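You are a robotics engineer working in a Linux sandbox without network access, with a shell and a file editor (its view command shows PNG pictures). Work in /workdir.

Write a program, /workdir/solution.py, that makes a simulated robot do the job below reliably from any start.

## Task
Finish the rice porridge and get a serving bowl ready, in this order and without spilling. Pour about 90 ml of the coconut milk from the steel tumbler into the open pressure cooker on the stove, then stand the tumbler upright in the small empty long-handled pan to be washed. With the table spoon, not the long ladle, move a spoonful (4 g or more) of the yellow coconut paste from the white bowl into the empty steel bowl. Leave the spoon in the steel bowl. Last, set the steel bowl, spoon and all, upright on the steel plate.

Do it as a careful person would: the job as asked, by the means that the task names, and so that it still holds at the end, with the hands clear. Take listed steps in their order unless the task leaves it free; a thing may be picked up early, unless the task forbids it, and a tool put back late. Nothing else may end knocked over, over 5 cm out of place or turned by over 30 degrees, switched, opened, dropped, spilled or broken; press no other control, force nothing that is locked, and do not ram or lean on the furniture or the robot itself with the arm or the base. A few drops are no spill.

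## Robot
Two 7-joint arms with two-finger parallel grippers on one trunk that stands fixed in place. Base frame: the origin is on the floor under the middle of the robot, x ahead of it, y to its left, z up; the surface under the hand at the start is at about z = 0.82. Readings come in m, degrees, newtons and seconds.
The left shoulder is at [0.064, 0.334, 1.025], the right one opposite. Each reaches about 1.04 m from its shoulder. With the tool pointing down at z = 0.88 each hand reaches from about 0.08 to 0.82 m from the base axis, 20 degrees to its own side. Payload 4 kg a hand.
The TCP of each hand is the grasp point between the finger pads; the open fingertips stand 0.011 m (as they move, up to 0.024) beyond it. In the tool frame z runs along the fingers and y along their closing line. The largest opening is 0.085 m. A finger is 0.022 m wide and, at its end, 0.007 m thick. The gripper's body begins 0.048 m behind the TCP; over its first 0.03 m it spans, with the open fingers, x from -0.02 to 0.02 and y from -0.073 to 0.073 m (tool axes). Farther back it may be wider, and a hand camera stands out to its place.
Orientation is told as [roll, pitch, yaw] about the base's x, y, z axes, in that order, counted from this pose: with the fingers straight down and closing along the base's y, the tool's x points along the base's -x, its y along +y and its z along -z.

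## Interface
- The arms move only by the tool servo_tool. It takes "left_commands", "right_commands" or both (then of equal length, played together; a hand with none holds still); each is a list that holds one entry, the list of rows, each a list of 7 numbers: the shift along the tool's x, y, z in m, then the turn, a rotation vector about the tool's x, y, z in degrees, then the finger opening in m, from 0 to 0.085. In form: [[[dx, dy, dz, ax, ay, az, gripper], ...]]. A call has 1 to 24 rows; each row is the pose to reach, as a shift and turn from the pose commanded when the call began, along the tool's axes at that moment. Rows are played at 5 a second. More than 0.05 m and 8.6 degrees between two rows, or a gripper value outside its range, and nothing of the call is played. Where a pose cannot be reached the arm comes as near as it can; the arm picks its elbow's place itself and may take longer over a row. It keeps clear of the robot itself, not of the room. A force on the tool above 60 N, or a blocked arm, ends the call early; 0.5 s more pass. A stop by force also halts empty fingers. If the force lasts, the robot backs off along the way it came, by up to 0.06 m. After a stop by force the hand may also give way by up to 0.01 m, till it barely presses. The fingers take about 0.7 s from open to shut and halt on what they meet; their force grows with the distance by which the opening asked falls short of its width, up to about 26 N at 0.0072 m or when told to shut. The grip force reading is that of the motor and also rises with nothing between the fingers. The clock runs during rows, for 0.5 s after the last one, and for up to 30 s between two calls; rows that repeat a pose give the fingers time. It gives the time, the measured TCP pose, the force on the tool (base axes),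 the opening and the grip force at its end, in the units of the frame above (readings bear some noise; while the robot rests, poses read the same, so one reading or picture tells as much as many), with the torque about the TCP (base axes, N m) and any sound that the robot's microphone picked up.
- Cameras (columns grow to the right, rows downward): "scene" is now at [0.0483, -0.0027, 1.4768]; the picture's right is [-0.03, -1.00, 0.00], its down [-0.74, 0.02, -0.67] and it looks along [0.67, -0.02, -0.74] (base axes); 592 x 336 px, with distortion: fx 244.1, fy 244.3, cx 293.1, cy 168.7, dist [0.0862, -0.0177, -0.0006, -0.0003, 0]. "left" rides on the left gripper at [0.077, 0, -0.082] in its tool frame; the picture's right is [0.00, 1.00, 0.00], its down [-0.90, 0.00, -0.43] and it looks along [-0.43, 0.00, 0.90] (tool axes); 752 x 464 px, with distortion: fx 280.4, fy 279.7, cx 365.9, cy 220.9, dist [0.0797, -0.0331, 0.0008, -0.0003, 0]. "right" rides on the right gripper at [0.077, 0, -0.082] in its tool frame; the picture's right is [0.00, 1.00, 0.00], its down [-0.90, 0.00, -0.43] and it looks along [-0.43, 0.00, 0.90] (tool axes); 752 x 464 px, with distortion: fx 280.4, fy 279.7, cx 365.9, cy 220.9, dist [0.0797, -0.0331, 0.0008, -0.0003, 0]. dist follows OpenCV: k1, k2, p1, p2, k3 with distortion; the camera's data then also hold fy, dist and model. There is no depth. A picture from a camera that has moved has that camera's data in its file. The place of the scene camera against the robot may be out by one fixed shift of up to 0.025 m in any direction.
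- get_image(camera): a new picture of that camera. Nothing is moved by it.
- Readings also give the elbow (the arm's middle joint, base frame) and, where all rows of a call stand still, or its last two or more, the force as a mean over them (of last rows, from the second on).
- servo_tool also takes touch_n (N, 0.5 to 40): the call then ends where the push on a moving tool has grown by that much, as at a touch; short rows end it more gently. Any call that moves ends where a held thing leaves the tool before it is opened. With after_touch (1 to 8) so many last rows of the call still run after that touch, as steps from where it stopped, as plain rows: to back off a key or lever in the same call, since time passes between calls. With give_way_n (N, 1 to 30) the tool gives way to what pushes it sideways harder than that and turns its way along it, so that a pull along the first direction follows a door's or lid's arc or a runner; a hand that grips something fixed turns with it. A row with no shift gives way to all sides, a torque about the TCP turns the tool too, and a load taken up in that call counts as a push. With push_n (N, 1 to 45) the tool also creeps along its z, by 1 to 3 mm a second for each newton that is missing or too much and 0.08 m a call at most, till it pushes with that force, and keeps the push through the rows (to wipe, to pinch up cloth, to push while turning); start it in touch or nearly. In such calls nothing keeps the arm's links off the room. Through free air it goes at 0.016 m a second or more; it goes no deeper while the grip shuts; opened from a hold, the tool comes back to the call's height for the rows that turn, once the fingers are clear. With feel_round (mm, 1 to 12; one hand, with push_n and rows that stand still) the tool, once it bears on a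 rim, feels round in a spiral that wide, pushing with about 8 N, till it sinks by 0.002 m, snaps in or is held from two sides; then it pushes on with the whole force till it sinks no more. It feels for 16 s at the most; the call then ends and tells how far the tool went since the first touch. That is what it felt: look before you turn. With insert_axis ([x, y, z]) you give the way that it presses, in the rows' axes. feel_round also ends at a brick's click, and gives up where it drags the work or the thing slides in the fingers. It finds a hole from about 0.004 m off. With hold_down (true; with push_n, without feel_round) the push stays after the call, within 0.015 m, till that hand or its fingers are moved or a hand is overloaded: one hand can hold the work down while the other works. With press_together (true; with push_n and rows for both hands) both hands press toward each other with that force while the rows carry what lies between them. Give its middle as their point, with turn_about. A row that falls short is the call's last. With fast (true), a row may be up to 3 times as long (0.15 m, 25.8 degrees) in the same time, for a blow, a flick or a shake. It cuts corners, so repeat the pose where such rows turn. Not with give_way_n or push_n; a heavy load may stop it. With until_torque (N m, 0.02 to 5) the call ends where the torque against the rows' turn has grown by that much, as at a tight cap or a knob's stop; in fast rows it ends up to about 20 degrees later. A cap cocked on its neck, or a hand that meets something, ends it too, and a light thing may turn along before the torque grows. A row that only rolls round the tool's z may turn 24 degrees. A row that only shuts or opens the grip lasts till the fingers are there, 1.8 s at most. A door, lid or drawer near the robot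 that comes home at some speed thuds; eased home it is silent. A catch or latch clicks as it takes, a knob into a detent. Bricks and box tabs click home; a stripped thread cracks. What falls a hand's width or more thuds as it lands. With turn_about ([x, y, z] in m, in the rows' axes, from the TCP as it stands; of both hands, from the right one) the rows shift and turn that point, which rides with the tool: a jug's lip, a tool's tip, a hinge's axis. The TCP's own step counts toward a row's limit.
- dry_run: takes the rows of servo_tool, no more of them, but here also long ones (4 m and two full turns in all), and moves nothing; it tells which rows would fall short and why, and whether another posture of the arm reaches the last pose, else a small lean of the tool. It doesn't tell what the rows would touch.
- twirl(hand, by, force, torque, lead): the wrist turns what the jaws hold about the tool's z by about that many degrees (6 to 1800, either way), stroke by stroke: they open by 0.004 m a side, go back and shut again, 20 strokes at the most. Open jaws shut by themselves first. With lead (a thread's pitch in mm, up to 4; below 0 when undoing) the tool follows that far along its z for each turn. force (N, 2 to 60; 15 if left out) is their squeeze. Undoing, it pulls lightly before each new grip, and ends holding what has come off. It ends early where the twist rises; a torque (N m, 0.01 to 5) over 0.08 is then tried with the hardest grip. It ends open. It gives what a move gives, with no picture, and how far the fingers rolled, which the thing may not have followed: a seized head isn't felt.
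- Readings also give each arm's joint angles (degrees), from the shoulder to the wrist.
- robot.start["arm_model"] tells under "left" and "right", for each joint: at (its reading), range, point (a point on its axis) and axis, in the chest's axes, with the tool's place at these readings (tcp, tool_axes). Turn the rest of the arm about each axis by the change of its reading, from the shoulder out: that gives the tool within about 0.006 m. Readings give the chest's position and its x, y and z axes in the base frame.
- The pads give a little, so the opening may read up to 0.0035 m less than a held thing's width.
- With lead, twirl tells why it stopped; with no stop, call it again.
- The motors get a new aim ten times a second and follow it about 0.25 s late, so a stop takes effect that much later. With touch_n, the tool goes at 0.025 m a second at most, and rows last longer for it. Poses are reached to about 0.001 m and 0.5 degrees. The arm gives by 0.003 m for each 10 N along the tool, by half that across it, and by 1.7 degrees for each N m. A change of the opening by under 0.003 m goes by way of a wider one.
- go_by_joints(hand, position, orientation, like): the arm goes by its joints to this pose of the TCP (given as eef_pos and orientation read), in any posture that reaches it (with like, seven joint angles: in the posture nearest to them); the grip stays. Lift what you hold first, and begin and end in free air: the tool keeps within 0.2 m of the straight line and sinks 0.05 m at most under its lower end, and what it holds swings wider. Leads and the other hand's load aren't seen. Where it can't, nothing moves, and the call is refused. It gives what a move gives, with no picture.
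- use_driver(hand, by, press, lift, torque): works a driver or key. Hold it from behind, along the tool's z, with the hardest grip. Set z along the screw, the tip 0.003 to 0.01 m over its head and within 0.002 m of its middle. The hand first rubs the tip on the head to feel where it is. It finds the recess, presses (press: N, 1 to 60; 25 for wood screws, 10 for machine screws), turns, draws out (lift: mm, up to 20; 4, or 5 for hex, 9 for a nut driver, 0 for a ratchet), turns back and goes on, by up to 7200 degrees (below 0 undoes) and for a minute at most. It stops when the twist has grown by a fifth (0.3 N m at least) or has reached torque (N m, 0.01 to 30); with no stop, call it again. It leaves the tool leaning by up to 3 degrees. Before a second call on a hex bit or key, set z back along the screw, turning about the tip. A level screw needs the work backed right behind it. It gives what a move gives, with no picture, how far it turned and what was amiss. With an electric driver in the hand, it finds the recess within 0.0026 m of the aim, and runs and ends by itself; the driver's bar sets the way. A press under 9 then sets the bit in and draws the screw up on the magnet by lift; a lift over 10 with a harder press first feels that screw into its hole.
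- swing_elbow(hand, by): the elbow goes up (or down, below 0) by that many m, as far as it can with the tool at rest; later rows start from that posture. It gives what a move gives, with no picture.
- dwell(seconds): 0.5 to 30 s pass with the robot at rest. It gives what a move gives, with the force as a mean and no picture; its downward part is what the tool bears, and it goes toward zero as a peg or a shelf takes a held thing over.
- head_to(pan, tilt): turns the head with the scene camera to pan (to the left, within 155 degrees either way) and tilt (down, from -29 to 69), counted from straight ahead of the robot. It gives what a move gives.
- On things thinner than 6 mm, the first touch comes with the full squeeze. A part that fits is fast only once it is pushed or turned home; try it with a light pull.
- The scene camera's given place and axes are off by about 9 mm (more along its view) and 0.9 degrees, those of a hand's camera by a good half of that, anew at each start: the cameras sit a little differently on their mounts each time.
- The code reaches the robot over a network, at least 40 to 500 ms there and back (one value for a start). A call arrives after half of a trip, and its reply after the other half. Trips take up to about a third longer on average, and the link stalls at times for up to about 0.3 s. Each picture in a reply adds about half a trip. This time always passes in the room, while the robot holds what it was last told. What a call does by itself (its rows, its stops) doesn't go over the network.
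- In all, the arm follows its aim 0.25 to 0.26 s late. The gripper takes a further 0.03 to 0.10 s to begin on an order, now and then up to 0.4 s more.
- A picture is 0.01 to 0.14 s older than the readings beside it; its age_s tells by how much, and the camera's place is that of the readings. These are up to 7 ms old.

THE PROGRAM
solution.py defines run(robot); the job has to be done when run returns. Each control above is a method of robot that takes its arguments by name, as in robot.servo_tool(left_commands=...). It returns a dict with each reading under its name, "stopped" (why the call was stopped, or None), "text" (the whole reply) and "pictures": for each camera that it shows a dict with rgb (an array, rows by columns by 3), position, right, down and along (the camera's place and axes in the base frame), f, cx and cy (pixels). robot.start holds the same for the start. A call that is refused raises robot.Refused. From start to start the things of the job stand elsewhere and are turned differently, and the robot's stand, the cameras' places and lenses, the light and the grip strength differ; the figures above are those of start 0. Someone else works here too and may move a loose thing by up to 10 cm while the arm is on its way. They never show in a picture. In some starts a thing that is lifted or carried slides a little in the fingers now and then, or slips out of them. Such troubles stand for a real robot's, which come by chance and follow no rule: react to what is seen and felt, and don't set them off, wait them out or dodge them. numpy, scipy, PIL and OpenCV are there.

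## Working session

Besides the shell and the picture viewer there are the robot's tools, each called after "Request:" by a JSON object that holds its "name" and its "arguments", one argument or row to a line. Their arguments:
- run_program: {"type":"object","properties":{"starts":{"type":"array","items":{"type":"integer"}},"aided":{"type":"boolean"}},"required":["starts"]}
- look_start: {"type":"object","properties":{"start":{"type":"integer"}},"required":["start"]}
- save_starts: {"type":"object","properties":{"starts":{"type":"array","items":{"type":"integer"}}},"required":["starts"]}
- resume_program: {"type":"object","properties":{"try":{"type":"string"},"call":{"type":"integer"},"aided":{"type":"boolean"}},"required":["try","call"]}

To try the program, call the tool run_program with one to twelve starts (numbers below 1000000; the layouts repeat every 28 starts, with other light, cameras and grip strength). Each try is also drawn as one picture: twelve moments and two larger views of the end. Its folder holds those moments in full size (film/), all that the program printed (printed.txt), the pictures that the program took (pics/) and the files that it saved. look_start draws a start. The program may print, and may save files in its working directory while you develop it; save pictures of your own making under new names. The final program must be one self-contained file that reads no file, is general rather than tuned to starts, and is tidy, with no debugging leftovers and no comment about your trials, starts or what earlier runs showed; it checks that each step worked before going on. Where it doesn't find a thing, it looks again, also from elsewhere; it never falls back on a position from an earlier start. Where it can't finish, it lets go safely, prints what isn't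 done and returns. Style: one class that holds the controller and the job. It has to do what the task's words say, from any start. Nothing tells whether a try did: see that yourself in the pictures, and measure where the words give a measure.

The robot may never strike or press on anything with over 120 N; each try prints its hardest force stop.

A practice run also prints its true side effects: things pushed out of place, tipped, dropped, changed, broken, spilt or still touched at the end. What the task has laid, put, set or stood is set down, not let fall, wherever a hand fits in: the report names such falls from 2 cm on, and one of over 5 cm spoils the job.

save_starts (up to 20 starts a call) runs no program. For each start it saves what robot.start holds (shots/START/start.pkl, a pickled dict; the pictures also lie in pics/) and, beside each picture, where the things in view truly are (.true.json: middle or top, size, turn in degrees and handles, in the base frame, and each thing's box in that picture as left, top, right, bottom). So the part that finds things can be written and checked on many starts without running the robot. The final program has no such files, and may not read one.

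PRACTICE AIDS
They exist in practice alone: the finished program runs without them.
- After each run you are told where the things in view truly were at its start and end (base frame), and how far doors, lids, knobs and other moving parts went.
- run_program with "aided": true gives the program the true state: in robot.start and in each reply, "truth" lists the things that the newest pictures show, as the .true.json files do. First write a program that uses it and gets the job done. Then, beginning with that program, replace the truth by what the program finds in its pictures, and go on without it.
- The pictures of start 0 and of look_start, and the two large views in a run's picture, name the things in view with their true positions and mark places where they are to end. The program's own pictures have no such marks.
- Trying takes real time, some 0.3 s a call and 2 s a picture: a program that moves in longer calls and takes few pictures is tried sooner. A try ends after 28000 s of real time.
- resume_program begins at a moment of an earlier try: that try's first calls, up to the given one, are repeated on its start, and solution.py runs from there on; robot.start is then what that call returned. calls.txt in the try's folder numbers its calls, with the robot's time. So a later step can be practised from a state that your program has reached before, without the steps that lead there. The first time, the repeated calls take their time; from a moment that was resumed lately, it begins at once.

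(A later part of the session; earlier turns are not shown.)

```bash
cd /workdir && ls && wc -l dev/sol.py dev/log.py && sed -n 1,420p dev/sol.py
```

```text
dev
out
pics
runs
shots
solution.py
start0
  838 dev/sol.py
   54 dev/log.py
  892 total
"""Pours coconut milk into the cooker, then gets a serving bowl with coconut paste ready.

Lengths are in metres, angles in degrees. A pose is a 4 x 4 matrix. The pose of a thing has its
origin under the thing's middle, on the level that it stands on, and its z pointing up.
"""
import itertools
from types import SimpleNamespace

import cv2
import numpy as np
from numpy.linalg import inv, norm
from scipy.optimize import brentq, least_squares
from scipy.spatial.transform import Rotation

X, Y, Z = np.eye(3)


# ---------------------------------------------------------------- geometry

def shift(offset):
    pose = np.tile(np.eye(4), np.shape(offset)[:-1] + (1, 1))
    pose[..., :3, 3] = offset
    return pose


def turn(axis, degrees=1.0):
    rotation = np.multiply(axis, degrees)
    pose = shift(0 * rotation)
    pose[..., :3, :3] = Rotation.from_rotvec(rotation, degrees=True).as_matrix()
    return pose


def aim(point, heading, pitch):
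    """A tool pose with the camera on top and the fingers raised from straight down toward the heading."""
    return shift(point) @ turn(Z, heading) @ turn(Y, -pitch) @ turn(X, 180)


def place(pose, points):
    offset = pose[:, None, :3, 3] if pose.ndim == 3 else pose[:3, 3]
    return points @ np.swapaxes(pose[..., :3, :3], -1, -2) + offset


def bearing(direction):
    return np.degrees(np.arctan2(direction[1], direction[0]))


def between(a, b):
    """The shift and the rotation vector that lead from pose a to pose b, in the axes of a."""
    step = inv(a) @ b
    return step[:3, 3], Rotation.from_matrix(step[:3, :3]).as_rotvec(degrees=True)


def along(path, pace=1.0):
    """The length of a path in rows, and a function that gives the pose after any number of rows."""
    steps = [between(a, b) for a, b in zip(path, path[1:])]
    lengths = [max(norm(offset) / 0.045, norm(rotation) / 8, 1e-3) / pace for offset, rotation in steps]
    marks = np.r_[0, np.cumsum(lengths)]

    def pose_at(mark):
        k = min(np.searchsorted(marks, mark, side="right"), len(steps)) - 1
        part = (mark - marks[k]) / lengths[k]
        return path[k] @ shift(steps[k][0] * part) @ turn(steps[k][1], part)

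    return marks[-1], pose_at


def circle(radius, height=0.0, count=120):
    angle = np.linspace(0, 2 * np.pi, count + 1)
    return np.c_[radius * np.cos(angle), radius * np.sin(angle), 0 * angle + height]


def spaced(corners, count):
    """Evenly spaced points along a line through the corners."""
    corners = np.asarray(corners)
    marks = np.r_[0, np.cumsum(norm(np.diff(corners, axis=0), axis=1))]
    return np.transpose([np.interp(np.linspace(0, marks[-1], count), marks, values) for values in corners.T])


def box(low, high):
    """Points that fill a box, at most 2 cm apart."""
    axes = [np.linspace(a, b, int(np.ceil((b - a) / 0.02)) + 1) for a, b in zip(low, high)]
    return np.array(list(itertools.product(*axes)))


def capsule_distance(points, start, end, radius, low, top):
    """Distance from a body that lies within a radius of a level line, between two heights."""
    line, flat = (end - start)[:2], points[..., :2] - start[:2]
    part = np.clip(flat @ line / (line @ line + 1e-9), 0, 1)
    aside = norm(flat - part[..., None] * line, axis=-1) - radius
    over = np.maximum(points[..., 2] - top, low - points[..., 2])
    return np.where((aside > 0) & (over > 0), np.hypot(aside, over), np.maximum(aside, over))


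# ---------------------------------------------------------------- the robot's shape

SIDE = {"left": 1, "right": -1}
UPPER_ARM, FOREARM, WRIST = 0.421, 0.314, 0.309
HAND_BODY = np.vstack([box([-0.058, -0.03, -0.122], [-0.03, 0.03, -0.085]),
                       box([0.02, -0.025, -0.12], [0.1, 0.025, -0.08]),
                       box([0.04, -0.045, -0.19], [0.09, 0.045, -0.15]),
                       *(circle(0.045, -back, 12) for back in np.arange(0.1, 0.34, 0.03))])


def finger_parts(width):
    """Pads, links, knuckles and palm as sets of points in the tool's frame."""
    half, tip = width / 2, 0.024 - 0.013 * (width / 0.085) ** 2
    pad = box([-0.011, half, tip - 0.038], [0.011, half + 0.01, tip])
    link = box([-0.014, half, tip - 0.062], [0.014, half + 0.02, tip - 0.038])
    knuckle = np.vstack([box([-0.02, half, tip - 0.06], [0.02, half + 0.03, tip - 0.055]),
                         box([-0.02, 0, -0.08], [0.02, 0.06, -0.075])])
    palm = box([-0.02, -0.04, -0.08], [0.02, 0.04, -0.048])
    return [part * [1, side, 1] for part in (pad, link, knuckle) for side in (1, -1)] + [palm]


def posture(hand, pose):
    """Joint angles that reach a tool pose with the elbow up, and the wrist's distance from the shoulder."""
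    side = SIDE[hand]
    wrist = place(pose, -WRIST * Z) - [0.06, 0.335 * side, 1.025]
    far = norm(wrist)
    rise, lift, bend, nod = np.degrees(np.arccos(np.clip([
        wrist[2] / far, (UPPER_ARM**2 + far**2 - FOREARM**2) / (2 * UPPER_ARM * far),
        (far**2 - UPPER_ARM**2 - FOREARM**2) / (2 * UPPER_ARM * FOREARM), 1], -1, 1)))
    rest = inv(turn(Z, bearing(wrist)) @ turn(Y, rise - lift + bend)) @ pose @ turn(Z, 180)
    sign = 1 if rest[0, 2] >= 0 else -1
    nod = sign * np.degrees(np.arccos(np.clip(rest[2, 2], -1, 1)))
    roll, twist = bearing(sign * rest[:2, 2]), bearing(sign * rest[2, :2] * [-1, 1])
    return np.array([-side * bearing(wrist), rise - lift, 0, bend, side * roll, nod, side * twist]), far


# ---------------------------------------------------------------- the things' shapes

RIMS = {  # radius of the rim and its height
    "white bowl": (0.066, 0.058), "steel bowl": (0.066, 0.051), "pan": (0.069, 0.070),
    "plate": (0.104, 0.018), "tumbler": (0.0358, 0.091), "cooker": (0.09, 0.251)}
HANDLES = {  # one edge of the handle, which lies along the thing's x
    "pan": spaced([[0.09, 0.011, 0.07], [0.19, 0.016, 0.09], [0.213, 0.01, 0.094]], 30),
    "cooker": spaced([[0.12, 0.019, 0.235], [0.27, 0.018, 0.235]], 30)}
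SPOON_EDGE = np.array([
    [-94, 0, 2], [-92, 4, 2], [-86, 6, 2], [-70, 6, 2.5], [-50, 5, 5], [-20, 4, 11], [0, 3.3, 13.5],
    [25, 3, 17], [34, 5, 14.5], [38, 11.5, 13.5], [45, 16.8, 13], [53, 19.6, 13], [62, 20.3, 12.5],
    [72, 18.7, 12.5], [81, 15.2, 12], [88, 10.8, 12], [93, 5.5, 12], [95, 0, 12]]) / 1000
SPOON = spaced(np.r_[SPOON_EDGE * [1, -1, 1], SPOON_EDGE[-2::-1]], 200)
SPOON_BOWL = SPOON[SPOON[:, 0] > 0.034]
SPOON_STEM = np.roll(SPOON[:-1], 100, axis=0)[np.roll(SPOON[:-1, 0], 100) <= 0.034]
OUTLINES = {**{name: circle(*rim) for name, rim in RIMS.items()}, "spoon": SPOON}
BODIES = {  # convex parts of the things that are carried
    "tumbler": [np.vstack([circle(0.027 + 0.1 * height, height, 16) for height in (0, 0.03, 0.06, 0.092)])],
    "steel bowl": [np.vstack([circle(0.04, 0, 16), circle(0.057, 0.02, 24), circle(0.066, 0.051, 24)])],
    "spoon": [SPOON_STEM[::6], np.vstack([SPOON_BOWL[::4], [0.063, 0, 0]])]}
TUMBLER_DEPTH = 0.089


def inner_radius(depth):
    """Of the tumbler, at a depth under its rim."""
    return 0.0337 - 0.083 * depth


def millilitres(depth=0.0, tilt=0.0):
    """What the tumbler holds up to a depth under its rim or, when it is tilted, up to its lip."""
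    depths, thickness = np.linspace(depth, TUMBLER_DEPTH, 300, retstep=True)
    radius = inner_radius(depths)
    dry = np.clip((inner_radius(0) - depths / np.tan(np.radians(tilt))) / radius, -1, 1) if tilt else -1
    return 1e6 * thickness * np.sum(radius**2 * (np.arccos(dry) - dry * np.sqrt(1 - dry**2)))


def tilt_holding(volume):
    """The tilt at which so many millilitres stand level with the tumbler's lip."""
    return brentq(lambda tilt: millilitres(tilt=tilt) - np.clip(volume, 15, 240), 1, 89)


def spoon_at(ahead, height, slope):
    """The spoon with its tip so far ahead of a bowl's middle and so high over its foot, sloping tip down."""
    return shift([ahead, 0, height]) @ turn(Y, slope) @ shift([-0.094, 0, -0.013])


# ---------------------------------------------------------------- pictures

def pixels(view, points):
    local = place(inv(view.pose), points)
    return local[..., :2] / np.maximum(local[..., 2:], 1e-3) * np.diag(view.lens)[:2] + view.lens[:2, 2]


def on_level(view, spots, height):
    """Where the lines of sight through these pixels meet a level plane."""
    rays = np.c_[spots, np.ones(len(spots))] @ (view.pose[:3, :3] @ inv(view.lens)).T
    return view.pose[:3, 3] + rays * ((height - view.pose[2, 3]) / rays[:, 2:])


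def make_view(picture, mount):
    """The picture without its distortion. Its mask `free` is 1 where it shows the room."""
    lens = np.array([[picture["f"], 0, picture["cx"]], [0, picture["fy"], picture["cy"]], [0, 0, 1]])
    height, width = picture["rgb"].shape[:2]
    table = cv2.initUndistortRectifyMap(lens, np.array(picture["dist"], float), None, lens, (width, height), cv2.CV_32FC1)
    rgb = cv2.remap(picture["rgb"].astype(np.float32), *table, cv2.INTER_CUBIC, borderMode=cv2.BORDER_REPLICATE).clip(0, 255)
    given = shift(picture["position"])
    given[:3, :3] = Rotation.from_matrix(np.transpose([picture[axis] for axis in ("right", "down", "along")])).as_matrix()
    yellow = (rgb[..., :2].min(axis=2) - rgb[..., 2]) / (rgb.max(axis=2) + 20)
    free = cv2.erode(cv2.remap(np.ones((height, width), np.uint8), *table, cv2.INTER_NEAREST), np.ones((5, 5)))
    return SimpleNamespace(grey=rgb.mean(axis=2), yellow=yellow, free=free, lens=lens, given=given, pose=given @ mount)


def without(view, parts):
    """The view with these convex bodies masked out."""
    hidden = np.zeros_like(view.free)
    for part in parts:
        cv2.fillConvexPoly(hidden, cv2.convexHull(pixels(view, part).astype(np.int32)), 1)
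    return SimpleNamespace(**{**vars(view), "free": view.free & (1 - cv2.dilate(hidden, np.ones((15, 15))))})


def from_above(view, image, corner, cell, size):
    """The image laid on the level plane through the corner: columns go along x, rows along y."""
    plane = np.r_[np.c_[X * cell, Y * cell, corner], [Z]]
    warp = view.lens @ (inv(view.pose) @ plane)[:3]
    laid = cv2.warpPerspective(image, warp, size, flags=cv2.INTER_LINEAR | cv2.WARP_INVERSE_MAP)
    ahead = warp[2, 0] * np.arange(size[0]) + (warp[2, 1] * np.arange(size[1]) + warp[2, 2])[:, None] > 0
    return laid * ahead


def grain_matches(views, counter):
    """For each two views, the pixels at which both show the same patches of the counter."""
    corner, cell, size, half, reach = np.array([0.2, -0.85, counter]), 0.0015, (430, 1130), 16, 16
    wide = half + reach
    maps = []
    for view in views:
        shade = from_above(view, np.log(view.grey + 20), corner, cell, size)
        grain = np.tanh((cv2.GaussianBlur(shade, (0, 0), 1) - cv2.GaussianBlur(shade, (0, 0), 5)) / 0.08)
        maps.append((view, grain, cv2.erode(from_above(view, view.free, corner, cell, size), np.ones((2 * half + 1,) * 2))))
    pairs = []
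    for (a, grain_a, free_a), (b, grain_b, free_b) in itertools.combinations(maps, 2):
        found = []
        for col, row in itertools.product(*(range(wide, length - wide, 24) for length in size)):
            if free_a[row, col] and free_b[row, col]:
                fit = cv2.matchTemplate(grain_b[row - wide:row + wide + 1, col - wide:col + wide + 1],
                                        grain_a[row - half:row + half + 1, col - half:col + half + 1], cv2.TM_CCOEFF_NORMED)
                _, best, _, (x, y) = cv2.minMaxLoc(fit[1:-1, 1:-1])
                before, after = np.array([fit[y + 1, x], fit[y, x + 1]]), np.array([fit[y + 1, x + 2], fit[y + 2, x + 1]])
                bend = 2 * best - before - after
                if best > max(0.6, *before, *after) and bend.min() > 0.02:
                    off = np.array([x, y]) + 1 - reach + (after - before) / (2 * bend)
                    found.append([[col, row, 0], [col + off[0], row + off[1], 0]])
        if len(found) > 3:
            points = corner + np.array(found) * cell
            pairs.append((a, b, pixels(a, points[:, 0]), pixels(b, points[:, 1])))
    return pairs


def edge_map(views, corner, cell, size):
    """Summed over the views: the edges on a level plane, by their doubled angle, and how often it is seen."""
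    total = np.zeros((size[1], size[0], 3), np.float32)
    for view in views:
        fine = from_above(view, np.log(view.grey + 20), corner - (X + Y) * cell / 3, cell / 3, (3 * size[0], 3 * size[1]))
        dy, dx = np.gradient(cv2.GaussianBlur(cv2.resize(fine, size, interpolation=cv2.INTER_AREA), (0, 0), 0.7))
        free = from_above(view, view.free, corner, cell, size)
        weight = free / (dx**2 + dy**2 + 0.06**2)
        total += np.dstack([(dx**2 - dy**2) * weight, 2 * dx * dy * weight, free])
    return total


def match_map(edges, outline, cell):
    """For each cell of an edge map, how much of the outline is found around it, from 0 to 1."""
    half = int(abs(outline[:, :2]).max() / cell) + 3
    angle = np.radians(2 * bearing(np.diff(outline, axis=0).T))
    col, row = np.round((outline[1:] + outline[:-1])[:, :2].T / 2 / cell).astype(int) + half
    kernel = np.zeros((2 * half + 1, 2 * half + 1, 3), np.float32)
    np.add.at(kernel, (row, col), np.c_[-np.cos(angle), -np.sin(angle), 0 * angle + 1] / len(angle))
    kernel = cv2.GaussianBlur(kernel, (0, 0), 0.7)
    a, b, seen = (cv2.filter2D(edges[..., k], -1, kernel[..., k], borderType=cv2.BORDER_CONSTANT) for k in range(3))
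    return np.maximum(a + b, 0) / np.maximum(seen + 0.1, 0.5 + 0.15 * edges[..., 2].max())


def rate(views, outlines, gap=1.0, brighter=1):
    """The contrast across each outline. Its inside is to be brighter (1), darker (-1) or either (0)."""
    edge = seen = 0
    for view in views:
        spots = pixels(view, outlines).astype(np.float32)
        step = np.diff(spots, axis=1)
        middle, forward = spots[:, :-1] + step / 2, gap * step / (norm(step, axis=2, keepdims=True) + 1e-6)
        grey = cv2.GaussianBlur(view.grey, (0, 0), 0.6 * gap)
        rises = [cv2.remap(grey, middle + offset, None, cv2.INTER_LINEAR) - cv2.remap(grey, middle - offset, None, cv2.INTER_LINEAR)
                 for offset in (forward[..., ::-1] * np.float32([1, -1]), forward)]
        across, lengthwise = (rise / (abs(rise) + 20) for rise in rises)
        free = cv2.remap(view.free, middle, None, cv2.INTER_NEAREST)
        edge += np.mean(free * np.where(brighter, brighter * across, abs(across) - abs(lengthwise)), axis=1)
        seen += free.mean(axis=1)
    return edge / (seen + 0.1)


def settle(views, outline, pose, spans, brighter=1, pivot=(0, 0, 0)):
    """The pose that fits the outline best, and its rating. Spans limit the shift and the turn about the pivot."""
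    count = min(41, int(2400 ** (1 / np.count_nonzero(spans))) // 2 * 2 + 1)
    grid = np.array(list(itertools.product(*[np.linspace(-1, 1, count) if span else [0] for span in spans])))
    middle = np.zeros(6)
    for part, gap in ((1, 3), (0.4, 1.5), (0.15, 1)):
        tried = middle + part * grid
        poses = pose @ shift(pivot + (tried * spans)[:, :3]) @ turn((tried * spans)[:, 3:]) @ inv(shift(pivot))
        ratings = rate(views, place(poses, outline), gap, brighter)
        best = np.argmax(ratings - 0.02 * norm(tried, axis=1))
        middle = tried[best]
    return poses[best], ratings[best]


def yellow_share(views, rim):
    """How much of the opening within a rim looks yellow."""
    yellow = seen = 0
    for view in views:
        if rim[:, 2].max() < view.pose[2, 3] and (place(inv(view.pose), rim)[:, 2] > 0.02).all():
            inside = cv2.fillConvexPoly(np.zeros_like(view.free), pixels(view, rim).astype(np.int32), 1) & view.free
            yellow, seen = yellow + np.sum(inside & (view.yellow > 0.3)), seen + inside.sum()
    return yellow / (seen + 1)


# ---------------------------------------------------------------- the job

MILK_ML, PASTE_G = 90, 4
LIP_LAG = 2.4  # the milk stands a little over the lip before it runs, which takes this much more tilt
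HAND = {"tumbler": "right", "spoon": "left", "steel bowl": "left"}
OPENING = {"tumbler": 0.085, "spoon": 0.024, "steel bowl": 0.03}
WIDTH = {"tumbler": (0.055, 0.073), "spoon": (0.004, 0.016), "steel bowl": (0.0015, 0.009)}
HEADINGS = range(0, 360, 10)


class Cook:
    """Moves the arms, keeps track of where the things are, and does the job."""

    def __init__(self, robot):
        self.robot = robot
        self.readings = dict(robot.start)
        self.opening = {hand: 0.085 for hand in SIDE}
        self.mount = {hand: np.eye(4) for hand in SIDE}  # corrects the given pose of the hand's camera
        self.counter = 0.82
        self.places = {}  # poses of the things, as last seen or left
        self.held = {}  # poses in the tool's frame: the gripped thing, then what rides in it
        self.milk = self.milk_at_first = None  # millilitres in the tumbler

    # ---- moving

    def call(self, control, **arguments):
        reply = getattr(self.robot, control)(**arguments)
        self.readings.update(reply)
        return reply

    def tool(self, hand):
        pose = shift(self.readings[hand + "_eef_pos"])
        pose[:3, :3] = Rotation.from_euler("xyz", self.readings[hand + "_orientation"], degrees=True).as_matrix()
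        return pose @ turn(Y, 180)

    def load(self, hand):
        """The name of the thing that this hand grips, if any."""
        return next((name for name in self.held if HAND[name] == hand), None)

    def carrying(self, hand, poses):
        """The tool poses that put the gripped thing at these poses. An empty hand stands for itself."""
        return np.array(poses) @ inv(self.held.get(self.load(hand), np.eye(4)))

    def rows(self, hand, poses):
        return {hand + "_commands": [[[*np.concatenate(between(self.tool(hand), pose)).tolist(), self.opening[hand]] for pose in poses]]}

    def fingers(self, hand, opening):
        self.opening[hand] = opening
        self.call("servo_tool", **{hand + "_commands": [[[0, 0, 0, 0, 0, 0, opening]]]})

    def move(self, hand, *goals, pace=1.0, **touch):
        """Goes through the goals, easing in and out. Tells whether a touch (touch_n) ended the move."""
        length, pose_at = along([self.tool(hand), *goals], pace)
        cuts = np.linspace(0, length, int(np.ceil(length / 22)) + 1)
        for first, last in zip(cuts, cuts[1:]):
            count = np.arange(int(np.ceil(last - first)) + 2) + 1
            ease = np.cumsum(np.minimum(np.minimum(count, count[::-1]), 3))
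            poses = [pose_at(first + (last - first) * part / ease[-1]) for part in ease]
            stopped = self.call("servo_tool", **self.rows(hand, poses), **touch)["stopped"]
            self.check_grip(hand)
            if stopped and touch and "as much as was asked" in self.readings["text"]:
                return True
            off, skew = map(norm, between(self.tool(hand), poses[-1]))
            if stopped or off > 0.012 or skew > 4:
                raise RuntimeError(f"the {hand} hand did not get there: {stopped or 'out of reach'}")
        return False

    def check_grip(self, hand):
        name = self.load(hand)
        if name and not WIDTH[name][0] < self.readings[hand + "_gripper_width"] < WIDTH[name][1]:
            for lost, grip in self.held.items():
                pose = self.tool(hand) @ grip
                self.places[lost] = shift([*pose[:2, 3], self.counter]) @ turn(Z, bearing(pose[:3, 0]))
            self.held = {}
            raise RuntimeError(f"the {name} is not in the fingers")

    def unwind(self, hand):
        """Brings an empty hand, high over the counter, into the posture that the plans count on."""
        pose = aim([0.44, 0.33 * SIDE[hand], 1.18], 0, 24)
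        angles = Rotation.from_matrix((pose @ turn(Y, 180))[:3, :3]).as_euler("xyz", degrees=True)
        self.call("go_by_joints", hand=hand, position=pose[:3, 3].tolist(), orientation=angles.tolist(),
                  like=posture(hand, pose)[0].tolist())

    # ---- planning

    def obstacles(self, ignore):
        for name, pose in self.places.items():
            middle, foot = pose[:3, 3], pose[2, 3]
            if name in self.held or name == ignore:
                continue
            if name == "spoon":
                tail, tip = place(pose, SPOON_EDGE[[0, -1]])
                yield tail, tip, 0.012, 0, max(tail[2], tip[2]) + 0.005
            elif name == "cooker":
                yield middle, middle, 0.105, 0, foot + 0.255
                yield middle, place(pose, 0.26 * X), 0.022, foot + 0.2, foot + 0.255
                yield middle - Y, middle + Y, 0.195, 0, foot + 0.11  # the stove, with its knobs
            else:
                yield middle, middle, RIMS[name][0], 0, foot + RIMS[name][1] + 0.002
        if "pan" in self.places:
            yield *place(self.places["pan"], np.outer([0.07, 0.2], X)), 0.017, 0, self.counter + 0.1

    def parts(self, hand):
        """Fingers and load as convex sets of points in the tool's frame."""
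        load = [place(grip, part) for name, grip in self.held.items() if HAND[name] == hand for part in BODIES[name]]
        return finger_parts(self.readings[hand + "_gripper_width"]), load

    def risk(self, hand, path, ignore=None):
        """Grows as a path comes near things or the arm's limits. It passes 1 about where it gets tight."""
```

```bash
cd /workdir && sed -n 420,900p dev/sol.py
```

```text
        """Grows as a path comes near things or the arm's limits. It passes 1 about where it gets tight."""
        length, pose_at = along(path, 0.7)
        poses = np.array([pose_at(mark) for mark in np.linspace(0, length, int(length) + 2)])
        points = place(poses, np.vstack([HAND_BODY, *itertools.chain(*self.parts(hand))]))
        clearance = np.min([capsule_distance(points, *obstacle).min(axis=1) for obstacle in self.obstacles(ignore)], axis=0)
        joints, far = map(np.array, zip(*(posture(hand, pose) for pose in poses)))
        tight = np.maximum(0, [(0.035 - clearance) / 0.03, (far - 0.66) / 0.06, (0.32 - far) / 0.06,
                               (abs(joints[:, 5]) - 85) / 30, (abs(joints[:, 6]) - 60) / 120])
        return np.sum(tight**4) / 10 + np.max(tight**4)

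    def route(self, hand, goal):
        """The way to a goal: straight if that is free, else drawn back, raised or turned the other way round."""
        start = self.tool(hand)
        ways = []
        for out, back, height, round_about in itertools.product((0, 0.12), (0, 0.12), (0, 0.98, 1.06, 1.2), (0, 180)):
            ends = [shift(-pull * X) @ pose for pull, pose in ((out, start), (back, goal))]
            tops = [shift(max(0, height - pose[2, 3]) * Z) @ pose for pose in ends]
            offset, rotation = between(*tops)
            middle = tops[0] @ shift(offset / 2) @ turn(rotation / 2)
            middle[:3, :3] = (turn(Z, round_about) @ middle)[:3, :3]
            way = [ends[0], tops[0], middle, tops[1], ends[1], goal]
            ways.append((0.01 * along([start, *way])[0], way))
        least, best = np.inf, None
        for cost, way in sorted(ways, key=lambda entry: entry[0]):
            if cost < least and (total := cost + self.risk(hand, [start, *way])) < least:
                least, best = total, way
        return best

    def reaches(self, hand, path):
        length, pose_at = along([self.tool(hand), *path])
        reply = self.robot.dry_run(**self.rows(hand, [pose_at(mark) for mark in np.linspace(0, length, 25)[1:]]))
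        return not reply.get(f"{hand} hand would fall short")

    def set_out(self, hand, name, plans, pace=1.0):
        """Picks the safest of the plans (paths in a thing's frame) that the arm can follow, and goes to its start."""
        paths = [self.carrying(hand, self.places[name] @ plan) for plan in plans]
        ignore = None if name == "cooker" else name
        risks = [self.risk(hand, path, ignore) + 0.03 * along([self.tool(hand), path[0]])[0] for path in paths]
        for k in np.argsort(risks)[:8]:
            way = self.route(hand, paths[k][0])
            if risks[k] < 8 and self.reaches(hand, [*way, *paths[k][1:]]):
                self.move(hand, *way, pace=pace)
                return np.array(plans[k])
        raise RuntimeError(f"there is no free way to the {name}")

    def approach(self, hand, name, plans, looks=1, pace=1.0):
        """Follows a plan through its first poses, looking at each whether the thing is still in its place.

        Returns the tool poses of the whole plan, fitted to what was last seen.
        """
        for _ in range(3):
            plan = self.set_out(hand, name, plans, pace)
            for k in range(looks):
                if k:
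                    self.move(hand, self.carrying(hand, self.places[name] @ plan[k]), pace=pace)
                if not self.spot(name, [self.look(hand)], 0.015):
                    break
            else:
                return self.carrying(hand, self.places[name] @ plan)
            self.move(hand, shift(0.05 * Z) @ self.tool(hand), pace=pace)
            self.look_for(hand, name, pace)
        raise RuntimeError(f"the {name} is not where it was seen")

    # ---- seeing

    def photo(self, hand):
        self.call("dwell", seconds=0.6)
        return make_view(self.call("get_image", camera=hand)["pictures"][hand], self.mount[hand])

    def look(self, hand):
        """A view of the room. The same picture shows how the gripped thing now sits in the fingers."""
        view = self.photo(hand)
        if self.load(hand):
            self.measure_grip(hand, view)
        return without(view, [place(self.tool(hand), part) for part in itertools.chain(*self.parts(hand))])

    def measure_grip(self, hand, view):
        self.check_grip(hand)
        name, tool = self.load(hand), self.tool(hand)
        spans = {"tumbler": [0.012, 0.003, 0.015, 0, 0, 0], "spoon": [0.015, 0.002, 0, 0, 15, 0],
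                 "steel bowl": [0.012, 0.003, 0.012, 0, 15, 0]}[name]
        pose, rating = settle([view], OUTLINES[name], tool @ self.held[name], spans, self.polarity(name),
                              place(inv(self.held[name]), 0.012 * Z))
        if name == "tumbler":
            pose = self.measure_milk(view, pose)
        if rating > 0.2:
            slide = inv(tool) @ pose @ inv(self.held[name])
            self.held = {thing: slide @ grip for thing, grip in self.held.items()}

    def measure_milk(self, view, pose):
        """Reads the milk's level by the size of its dark disc. Returns the tumbler's pose, leaning as the disc shows."""
        rim, eye = place(pose, RIMS["tumbler"][1] * Z), view.pose[:3, 3]
        start = shift(place(pose, 0.036 * Z)) @ turn(Z, bearing(pose[:3, 0]))
        disc, rating = settle([view], circle(0.03), start, [0.016, 0.004, 0.04, 0, 0, 0], brighter=-1)
        self.milk = None
        if rating < 0.3:
            return pose
        sight = disc[:3, 3] - eye
        scale = brentq(lambda scale: 0.03 * scale - inner_radius(norm(eye + scale * sight - rim)), 0.5, 1.5)
        axis = pose[:3, :3].T @ (rim - eye - scale * sight)
        self.milk = millilitres(norm(axis))
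        top = shift(RIMS["tumbler"][1] * Z)
        return pose @ top @ turn(Y, bearing(axis[[2, 0]])) @ inv(top)

    @staticmethod
    def polarity(name):
        """Which side of a thing's outline is the brighter one. The spoon's handle mirrors light and dark."""
        return {"spoon": 1 * (SPOON[1:, 0] > 0.036), "cooker": -1}.get(name, 1)

    def spot(self, name, views, reach=None):
        """Finds a thing within reach of where it last was, or else anywhere. Notes its place and tells if it did."""
        if reach:
            middle, reach = self.places[name][:3, 3], np.array([reach, reach])
        else:
            middle, reach = np.array([0.9 if name == "cooker" else 0.5, 0, self.counter]), np.array([0.28, 0.72])
        outline, cell = OUTLINES[name], 0.0025 if name == "spoon" else 0.002
        margin = int(abs(outline[:, :2]).max() / cell) + 3
        half = np.ceil(reach / cell).astype(int)
        size = tuple((2 * (half + margin) + 1).tolist())
        edges = edge_map(views, middle + [*-(half + margin) * cell, outline[:, 2].mean()], cell, size)
        yaws = np.arange(0, 360, 5) if name == "spoon" else [0]
        parts = [(SPOON_BOWL, 0.7), (SPOON_STEM, 0.3)] if name == "spoon" else [(spaced(outline, 400), 1)]
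        scores = np.array([np.prod([match_map(edges, place(turn(Z, yaw), part), cell) ** weight for part, weight in parts], axis=0)
                           for yaw in yaws])[:, margin:-margin, margin:-margin]
        for _ in range(4):
            k, row, col = np.unravel_index(scores.argmax(), scores.shape)
            pose = shift(middle + [*([col, row] - half) * cell, 0]) @ turn(Z, yaws[k])
            self.seen = (name, scores.max(), pose)
            if scores.max() < 0.36:
                break
            if self.could_be(name, pose, views):
                spans = [0.004, 0.004, 0, 0, 0, 5 * (name == "spoon")]
                pose = settle(views, outline, pose, spans, self.polarity(name))[0]
                self.places[name] = pose @ turn(Z, self.handle(name, pose, views, len(views) > 1)) if name in HANDLES else pose
                return True
            scores[:, max(0, row - 10):row + 11, max(0, col - 10):col + 11] = 0
        return False

    def could_be(self, name, pose, views):
        """The bowls and the pan have much the same rim. Only the white bowl is full of yellow."""
        alike = ("white bowl", "steel bowl", "pan")
        if name not in alike:
            return True
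        taken = any(norm((self.places[other] - pose)[:2, 3]) < 0.04 for other in alike if other != name and other in self.places)
        return not taken and (yellow_share(views, place(pose, OUTLINES[name])) > 0.25) == (name == "white bowl")

    def handle(self, name, pose, views, afresh):
        """The bearing of a handle. Of the cooker's it only matters whether it sticks out toward the robot."""
        if not afresh:
            return bearing(self.places[name][:3, 0])
        yaws = np.arange(90, 270) if name == "cooker" else np.arange(360)
        poses = pose @ turn(np.outer(yaws, Z))
        return yaws[np.minimum(*(rate(views, place(poses, HANDLES[name] * [1, side, 1]), 1.5, 0) for side in (1, -1))).argmax()]

    def look_for(self, hand, name, pace=1.0):
        """Looks for a thing that has moved, from two sides and then from farther off."""
        load = self.load(hand)
        level = self.carrying(hand, np.eye(4)) if load else aim([0, 0, 0], 0, 30)
        eye = level @ inv(self.tool(hand)) @ self.photo(hand).pose
        views = []
        for far, reach in ((0.3, 0.13), (0.42, 0.25)):
            stands = [shift(-place(eye, [aside, -0.3 * far, far])) @ (np.eye(4) if load else level) for aside in (-0.09, 0.09)]
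            plan = self.set_out(hand, name, [turn(Z, heading) @ stands for heading in HEADINGS], pace)
            views.append(self.look(hand))
            self.move(hand, self.carrying(hand, self.places[name] @ plan[1]), pace=pace)
            views.append(self.look(hand))
            if self.spot(name, views, reach):
                return
        raise RuntimeError(f"the {name} is not to be seen")

    def calibrate(self, views):
        """Fits the cameras' mounts and the counter's height, so that all views agree on the counter's grain."""
        def gaps(fix):
            for hand, part in zip(SIDE, (fix[:6], fix[6:12])):
                self.mount[hand] = shift(0.005 * part[:3]) @ turn(part[3:], 0.5)
                for view in views[hand]:
                    view.pose = view.given @ self.mount[hand]
            self.counter = 0.82 + 0.003 * fix[12]
            return np.concatenate([(on_level(a, spots_a, self.counter) - on_level(b, spots_b, self.counter))[:, :2].ravel()
                                   for a, b, spots_a, spots_b in pairs] + [0.0003 * fix])

        fix = np.zeros(13)
        for scales in ((0.003, 0.001), (0.0005,)):
            pairs = grain_matches(views["left"] + views["right"], self.counter)
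            for scale in scales:
                fix = least_squares(gaps, fix, loss="cauchy", f_scale=scale).x
            agreeing = np.sum(abs(gaps(fix)) < 0.0007)
        if agreeing < 200:
            raise RuntimeError("the views of the counter do not agree")

    def paste_in_bowl(self, view):
        """The grams of paste in the steel bowl, by the footprint of its dome."""
        cell, half = 0.0005, 90
        corner = place(self.places["steel bowl"], np.array([-half * cell, -half * cell, 0.01]))
        yellow = from_above(view, view.yellow * view.free, corner, cell, (2 * half, 2 * half)) > 0.18
        yellow = cv2.morphologyEx(yellow.astype(np.uint8), cv2.MORPH_OPEN, cv2.getStructuringElement(cv2.MORPH_ELLIPSE, (15, 15)))
        heaps = cv2.findContours(yellow, cv2.RETR_EXTERNAL, cv2.CHAIN_APPROX_SIMPLE)[0]
        radius = cell * np.sqrt(max((cv2.contourArea(heap) for heap in heaps), default=0) / np.pi)
        return 1.4e6 * radius**3

    # ---- picking up and setting down

    def grasps(self, name):
        """Plans to pick a thing up: two poses to look from, then the grasp."""
        if name == "spoon":
            plans = [[aim([-0.041, 0, 0.026 + height], 0, pitch) for height in (0.15, 0.05, 0)] for pitch in (36, 28, 20, 12, 4)]
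            return [plan for plan in plans if self.risk(HAND[name], self.places[name] @ plan, name) < 1][:1] or plans
        if name == "tumbler":
            grasps = [aim([-0.003, 0, 0.063], 0, 53)]
        else:
            grasps = [shift([0, 0.0635 * side, 0.051]) @ turn(X, -17 * side) @ aim([0, 0, 0], 0, pitch)
                      for side in (1, -1) for pitch in (10, 30)]
        return [[turn(Z, heading) @ grasp @ shift(-back * Z) for back in (0.15, 0.07, 0)] for grasp in grasps for heading in HEADINGS]

    def pick_up(self, name):
        hand = HAND[name]
        if name in self.held:
            return
        self.fingers(hand, OPENING[name])
        grasp = self.approach(hand, name, self.grasps(name), looks=2)[-1]
        if name == "spoon":
            self.move(hand, shift(0.012 * Z) @ grasp, pace=0.4)
            self.touch_down(hand, grasp, 2, "the counter")
            self.move(hand, shift(0.001 * Z) @ self.tool(hand))
        elif self.move(hand, grasp, pace=0.15, touch_n=3):
            raise RuntimeError(f"the fingers met something on their way to the {name}")
        self.fingers(hand, 0.0)
        tool, pose = self.tool(hand), self.places[name]
        grip = inv(tool) @ shift(pose[:3, 3]) @ turn(Z, bearing(tool[:3, 1]) + 90)
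        riders = {"spoon": inv(tool) @ self.places["spoon"]} if name == "steel bowl" else {}
        self.held = {name: grip, **riders}
        self.check_grip(hand)
        self.move(hand, shift((0.04 if name == "tumbler" else 0.09) * Z) @ tool, pace=0.3)
        self.measure_grip(hand, self.photo(hand))

    def touch_down(self, hand, goal, newtons, what):
        """Lowers the tool until it bears, which has to be at about the height of the goal."""
        touched = self.move(hand, shift(-0.012 * Z) @ goal, pace=0.08, touch_n=newtons)
        if not touched or self.tool(hand)[2, 3] > goal[2, 3] + 0.012:
            raise RuntimeError(f"{what} was not felt where it should be")

    def release(self, hand):
        """Opens the fingers just enough and draws them back along their own line."""
        name, tool = self.load(hand), self.tool(hand)
        self.places.update({thing: tool @ grip for thing, grip in self.held.items()})
        self.held = {}
        self.fingers(hand, min(OPENING[name], self.readings[hand + "_gripper_width"] + 0.014))
        self.move(hand, tool @ shift(-0.09 * Z), pace=0.3)

    def stand_on(self, name, base, floor, leeway):
        """Stands a thing on the middle of another one, whose floor is so high, and checks that it is there."""
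        hand = HAND[name]
        self.pick_up(name)
        over = RIMS[base][1] + 0.03
        asides = [[-0.07, 0.08, 0], [-0.07, -0.08, 0]] if name == "tumbler" else [[-0.05, 0, 0.04]]
        plans = [turn(Z, heading) @ shift(np.array([np.add(aside, [0, 0, over + 0.02]), over * Z, floor * Z]))
                 for aside in asides for heading in HEADINGS]
        _, above, down = self.approach(hand, base, plans, pace=0.6)
        self.move(hand, above, pace=0.5)
        if self.move(hand, shift(0.02 * Z) @ down, pace=0.15, touch_n=3):
            raise RuntimeError(f"the {name} met something over the {base}")
        self.touch_down(hand, down, 2.5, f"the {base}")
        self.release(hand)
        self.places[name] = shift([*self.places[name][:2, 3], self.counter + floor])
        self.move(hand, self.tool(hand) @ shift(-0.08 * Z))
        view = self.look(hand)
        for thing in (name, base):
            if not self.spot(thing, [view], 0.015):
                self.look_for(hand, thing)
        if norm((self.places[name] - self.places[base])[:2, 3]) > leeway:
            raise RuntimeError(f"the {name} does not stand on the {base}")

    def park(self, hand):
        self.move(hand, *self.route(hand, aim([0.33, 0.47 * SIDE[hand], 1.16], 10 * SIDE[hand], 24)))

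    # ---- the steps

    def survey(self):
        self.places = {}
        views = {hand: [] for hand in SIDE}
        for hand in SIDE:
            self.unwind(hand)
        for hand, side in SIDE.items():
            for x, y, z, heading, pitch in ((0.46, 0.3, 1.18, 0, 24), (0.5, 0.16, 1.18, 65, 28),
                                            (0.57, 0.17, 1.26, -20, 52), (0.44, 0.34, 1.15, -70, 35)):
                self.move(hand, aim([x, y * side, z], heading * side, pitch))
                views[hand].append(self.look(hand))
            self.move(hand, aim([0.33, 0.47 * side, 1.16], 10 * side, 24))
        self.calibrate(views)
        missing = [name for name in OUTLINES if not self.spot(name, views["left"] + views["right"])]
        if missing:
            raise RuntimeError("not found: " + ", ".join(missing))

    def pours(self, onset, tilt):
        """Plans that tip the tumbler sideways, where the pads bear its weight.

        The lip comes forward and down as the tumbler tips, and is over the cooker before the milk reaches it.
        """
        toward = place(turn(Z, 78), X)
        lip = RIMS["tumbler"][0] * toward + RIMS["tumbler"][1] * Z
        near = inv(self.places["cooker"])[:3, :3] @ [-0.93, -0.36, 0]
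        angles = np.r_[np.linspace(0, onset - 4, 4), np.linspace(onset + 4, tilt, 4)]
        lips = [(0.035 + 0.002 * max(0, onset + 4 - angle)) * near + (0.315 + 0.001 * max(0, 55 - angle)) * Z for angle in angles]
        tipped = turn(np.outer(angles, np.cross(Z, toward))) @ shift(-lip)
        return [shift(np.array(lips)) @ turn(Z, heading) @ tipped for heading in HEADINGS]

    def pour_milk(self):
        hand = HAND["tumbler"]
        self.pick_up("tumbler")
        for _ in range(4):
            if self.milk is None:
                raise RuntimeError("the milk's level is not to be seen")
            self.milk_at_first = self.milk_at_first or self.milk
            poured = self.milk_at_first - self.milk
            if poured > MILK_ML - 9:
                print(f"Poured {poured:.0f} ml of coconut milk.")
                return
            plans = self.pours(tilt_holding(self.milk), tilt_holding(self.milk_at_first - MILK_ML) + LIP_LAG)
            path = self.approach(hand, "cooker", plans, pace=0.6)
            self.move(hand, *path[1:4], pace=0.6)
            self.move(hand, *path[4:], pace=0.18)
            self.call("dwell", seconds=5)
            self.move(hand, *path[-2:3:-1], pace=0.6)
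            self.move(hand, *path[3::-1], pace=0.6)
            aside = shift([0.5, 0.25 * SIDE[hand], self.counter + 0.22]) @ turn(Z, -20 * SIDE[hand])
            self.move(hand, *self.route(hand, self.carrying(hand, aside)), pace=0.6)
            self.measure_grip(hand, self.photo(hand))
        raise RuntimeError("too little milk has run out")

    def stand_tumbler(self):
        self.stand_on("tumbler", "pan", 0.005, 0.035)
        self.park(HAND["tumbler"])

    def move_paste(self):
        hand = HAND["spoon"]
        self.pick_up("spoon")
        scoop = [spoon_at(*tip) for tip in (
            (0.1, 0.13, 0), (-0.02, 0.09, 30), (-0.02, 0.036, 48), (-0.015, 0.011, 46), (0.005, 0.01, 37),
            (0.028, 0.012, 29), (0.04, 0.021, 23), (0.047, 0.033, 16), (0.04, 0.075, 0), (0.04, 0.09, 0))]
        empty = [spoon_at(*tip) for tip in (
            (0.09, 0.1, 0), (0.03, 0.085, 0), (0.015, 0.055, 20), (0, 0.03, 40), (-0.008, 0.03, 60), (-0.015, 0.03, 78))]
        for _ in range(3):
            path = self.approach(hand, "white bowl", [turn(Z, heading) @ scoop for heading in HEADINGS])
            self.move(hand, *path[1:3], pace=0.7)
            self.move(hand, *path[3:], pace=0.3)
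            self.call("dwell", seconds=4)
            plans = [turn(Z, heading) @ [*empty, shift(side * 0.07 * Y) @ empty[0]] for side in (1, -1) for heading in HEADINGS]
            path = self.approach(hand, "steel bowl", plans, pace=0.5)
            self.move(hand, *path[1:-1], pace=0.6)
            self.call("dwell", seconds=3)
            self.move(hand, *path[-3:0:-1], path[-1], pace=0.8)
            grams = self.paste_in_bowl(self.look(hand))
            if grams > 1.15 * PASTE_G:
                print(f"Moved about {grams:.0f} g of coconut paste.")
                return
        raise RuntimeError("too little paste has come into the steel bowl")

    def leave_spoon(self):
        hand = HAND["spoon"]
        self.pick_up("spoon")
        lay = [spoon_at(0.09, 0.1, 0), spoon_at(0.032, 0.06, 24), spoon_at(0.032, 0.022, 25), spoon_at(0.032, 0.008, 25)]
        path = self.approach(hand, "steel bowl", [turn(Z, heading) @ lay for heading in HEADINGS])
        self.move(hand, *path[1:3], pace=0.5)
        self.move(hand, path[3], pace=0.06, touch_n=1.5)
        self.release(hand)
        self.look(hand)

    def serve_bowl(self):
        self.stand_on("steel bowl", "plate", 0.002, 0.03)
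        self.park(HAND["steel bowl"])

    def back_off(self):
        """After trouble, lifts whichever hand is low. Empty fingers open first."""
        for hand in SIDE:
            if not self.load(hand) and self.opening[hand] == 0:
                self.fingers(hand, min(0.085, self.readings[hand + "_gripper_width"] + 0.025))
            if self.tool(hand)[2, 3] < self.counter + 0.13:
                self.move(hand, shift(0.05 * Z) @ self.tool(hand), pace=0.4)

    def let_go(self):
        """Sets down what is held where it was picked up, and takes the hands clear."""
        for hand in SIDE:
            if name := self.load(hand):
                down = self.carrying(hand, self.places[name])
                self.move(hand, *self.route(hand, shift(0.08 * Z) @ down), pace=0.5)
                self.move(hand, shift(-0.015 * Z) @ down, pace=0.1, touch_n=2)
                self.release(hand)
            if self.places:
                self.park(hand)

    def attempt(self, action):
        try:
            action()
        except (RuntimeError, self.robot.Refused) as trouble:
            print(f"Trouble: {trouble}.")
            return False
        return True

    def work(self):
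        steps = [("find the things", self.survey),
                 ("pour the coconut milk into the cooker", self.pour_milk),
                 ("stand the tumbler in the pan", self.stand_tumbler),
                 ("move a spoonful of paste into the steel bowl", self.move_paste),
                 ("leave the spoon in the steel bowl", self.leave_spoon),
                 ("set the steel bowl on the plate", self.serve_bowl)]
        for number, (_, step) in enumerate(steps):
            for _ in range(4):
                if self.attempt(step):
                    break
                self.attempt(self.back_off)
            else:
                self.attempt(self.let_go)
                print("Not done: " + "; ".join(name for name, _ in steps[number:]) + ".")
                return
        print("The job is done.")


def run(robot):
    Cook(robot).work()
```

```bash
cd /workdir && sed -n '900,$p' dev/sol.py; cat dev/log.py
```

```text
# ---- development only
import pickle, traceback
np.set_printoptions(precision=3,suppress=True,linewidth=200)
_LOG=open('log.txt','w'); _P=[]
def _log(*a): print(*a,file=_LOG,flush=True)
def _truth(c,L):
    for t in L or []:
        if 'centre' not in t or 'yaw' not in t: continue
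        p=np.array(t['centre']); n=t['name']
        k={'tumbl':'tumbler','press':'cooker','milk ':'pan','white':'white bowl'}.get(n[:5],n).replace('steel plate','plate')
        if k=='pan': p=p-place(turn(Z,t['yaw']),np.array([0.0752,-0.0038,0]))
        if k=='cooker': p=p+[0.058,-0.009,0]
        c.T[k]=(p,t['yaw'],t['tilt'])
class Dev(Cook):
    T={}; milk=None
    def call(s,control,**a):
        r=super().call(control,**a); s.n=getattr(s,'n',0)+1
        if control=='get_image':
            _truth(s,r.get('truth')); h=a['camera']; pic=dict(r['pictures'][h]); pic['rgb']=cv2.imencode('.png',pic['rgb'])[1]
            _P.append(dict(hand=h,pic=pic,T=dict(s.T),tool=s.tool(h),width=s.readings[h+'_gripper_width'],mount=s.mount[h],held=dict(s.held),places=dict(s.places),counter=s.counter,time=s.readings['time'],where=[f.name for f in traceback.extract_stack()][-8:-1]))
            _log('%.0f'%s.readings['time'],'pic',len(_P)-1,h,'call',s.n)
        elif r.get('stopped'): _log('%.0f'%s.readings['time'],'stop',r['stopped'][:70],[s.readings[h+k] for h in SIDE if h+'_commands' in a for k in('_eef_pos','_force','_gripper_width')])
        if 'sound' in r.get('text','') : _log('   SOUND',[l for l in r['text'].split('\n') if 'sound' in l])
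        return r
    def reaches(s,hand,path):
        s.n+=1; ok=super().reaches(hand,path)
        if not ok: _log('   dry_run says no')
        return ok
    def spot(s,name,views,reach=None):
        ok=super().spot(name,views,reach); P=s.places[name] if ok else s.seen[2]; t=s.T.get(name)
        _log('   spot',name,len(views),reach,ok,'%.2f'%s.seen[1],P[:2,3],'%.0f'%bearing(P[:3,0]),'' if t is None else 'err %s yaw %.0f'%((P[:2,3]-t[0][:2])*1000,t[1]))
        return ok
    def measure_grip(s,hand,view):
        n=s.load(hand); g=s.held[n]; super().measure_grip(hand,view); d=between(g,s.held[n]); P=s.tool(hand)@s.held[n]; t=s.T.get(n)
        _log('   grip',n,d[0]*1000,d[1],'w %.4f'%s.readings[hand+'_gripper_width'],'milk %s'%(s.milk and round(s.milk,1)) if n=='tumbler' else '','' if t is None else 'err %s tilt %d/%.0f'%((place(P,Z*{'tumbler':0.046,'spoon':0.009,'steel bowl':0.025}[n])-t[0])*1000,t[2],np.degrees(np.arccos(min(1,P[2,2])))))
    def set_out(s,hand,name,plans,pace=1.0):
        p=super().set_out(hand,name,plans,pace); path=s.carrying(hand,s.places[name]@p)
        _log('%.0f'%s.readings['time'],'at',name,'heading %.0f'%bearing(place(turn(Z,90),path[-1][:3,1])),'risk %.2f'%s.risk(hand,path,None if name=='cooker' else name),s.readings[hand+'_joint angles'])
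        return p
    def paste_in_bowl(s,v):
        g=super().paste_in_bowl(v); _log('   paste %.1f'%g); return g
    def calibrate(s,v):
        super().calibrate(v); _log('   counter %.4f'%s.counter)
    def attempt(s,action):
        def f():
            try: action()
            except Exception as e: _log('%.0f'%s.readings['time'],'TROUBLE',e,'call',s.n); raise
        _log('%.0f'%s.readings['time'],'==',action.__name__,'call',getattr(s,'n',0)); return super().attempt(f)
def run(robot):
    c=Dev(robot)
    try: c.work()
    finally: pickle.dump(_P,open('pics.pkl','wb'))
```

```bash
cd /workdir && cat > dev/build.sh <<'E'
#!/bin/sh
cd /workdir && cat dev/sol.py dev/log.py > solution.py
E
chmod +x dev/build.sh && dev/build.sh && python3 -c "import ast;ast.parse(open('solution.py').read())"
```

```text
(no output)
```

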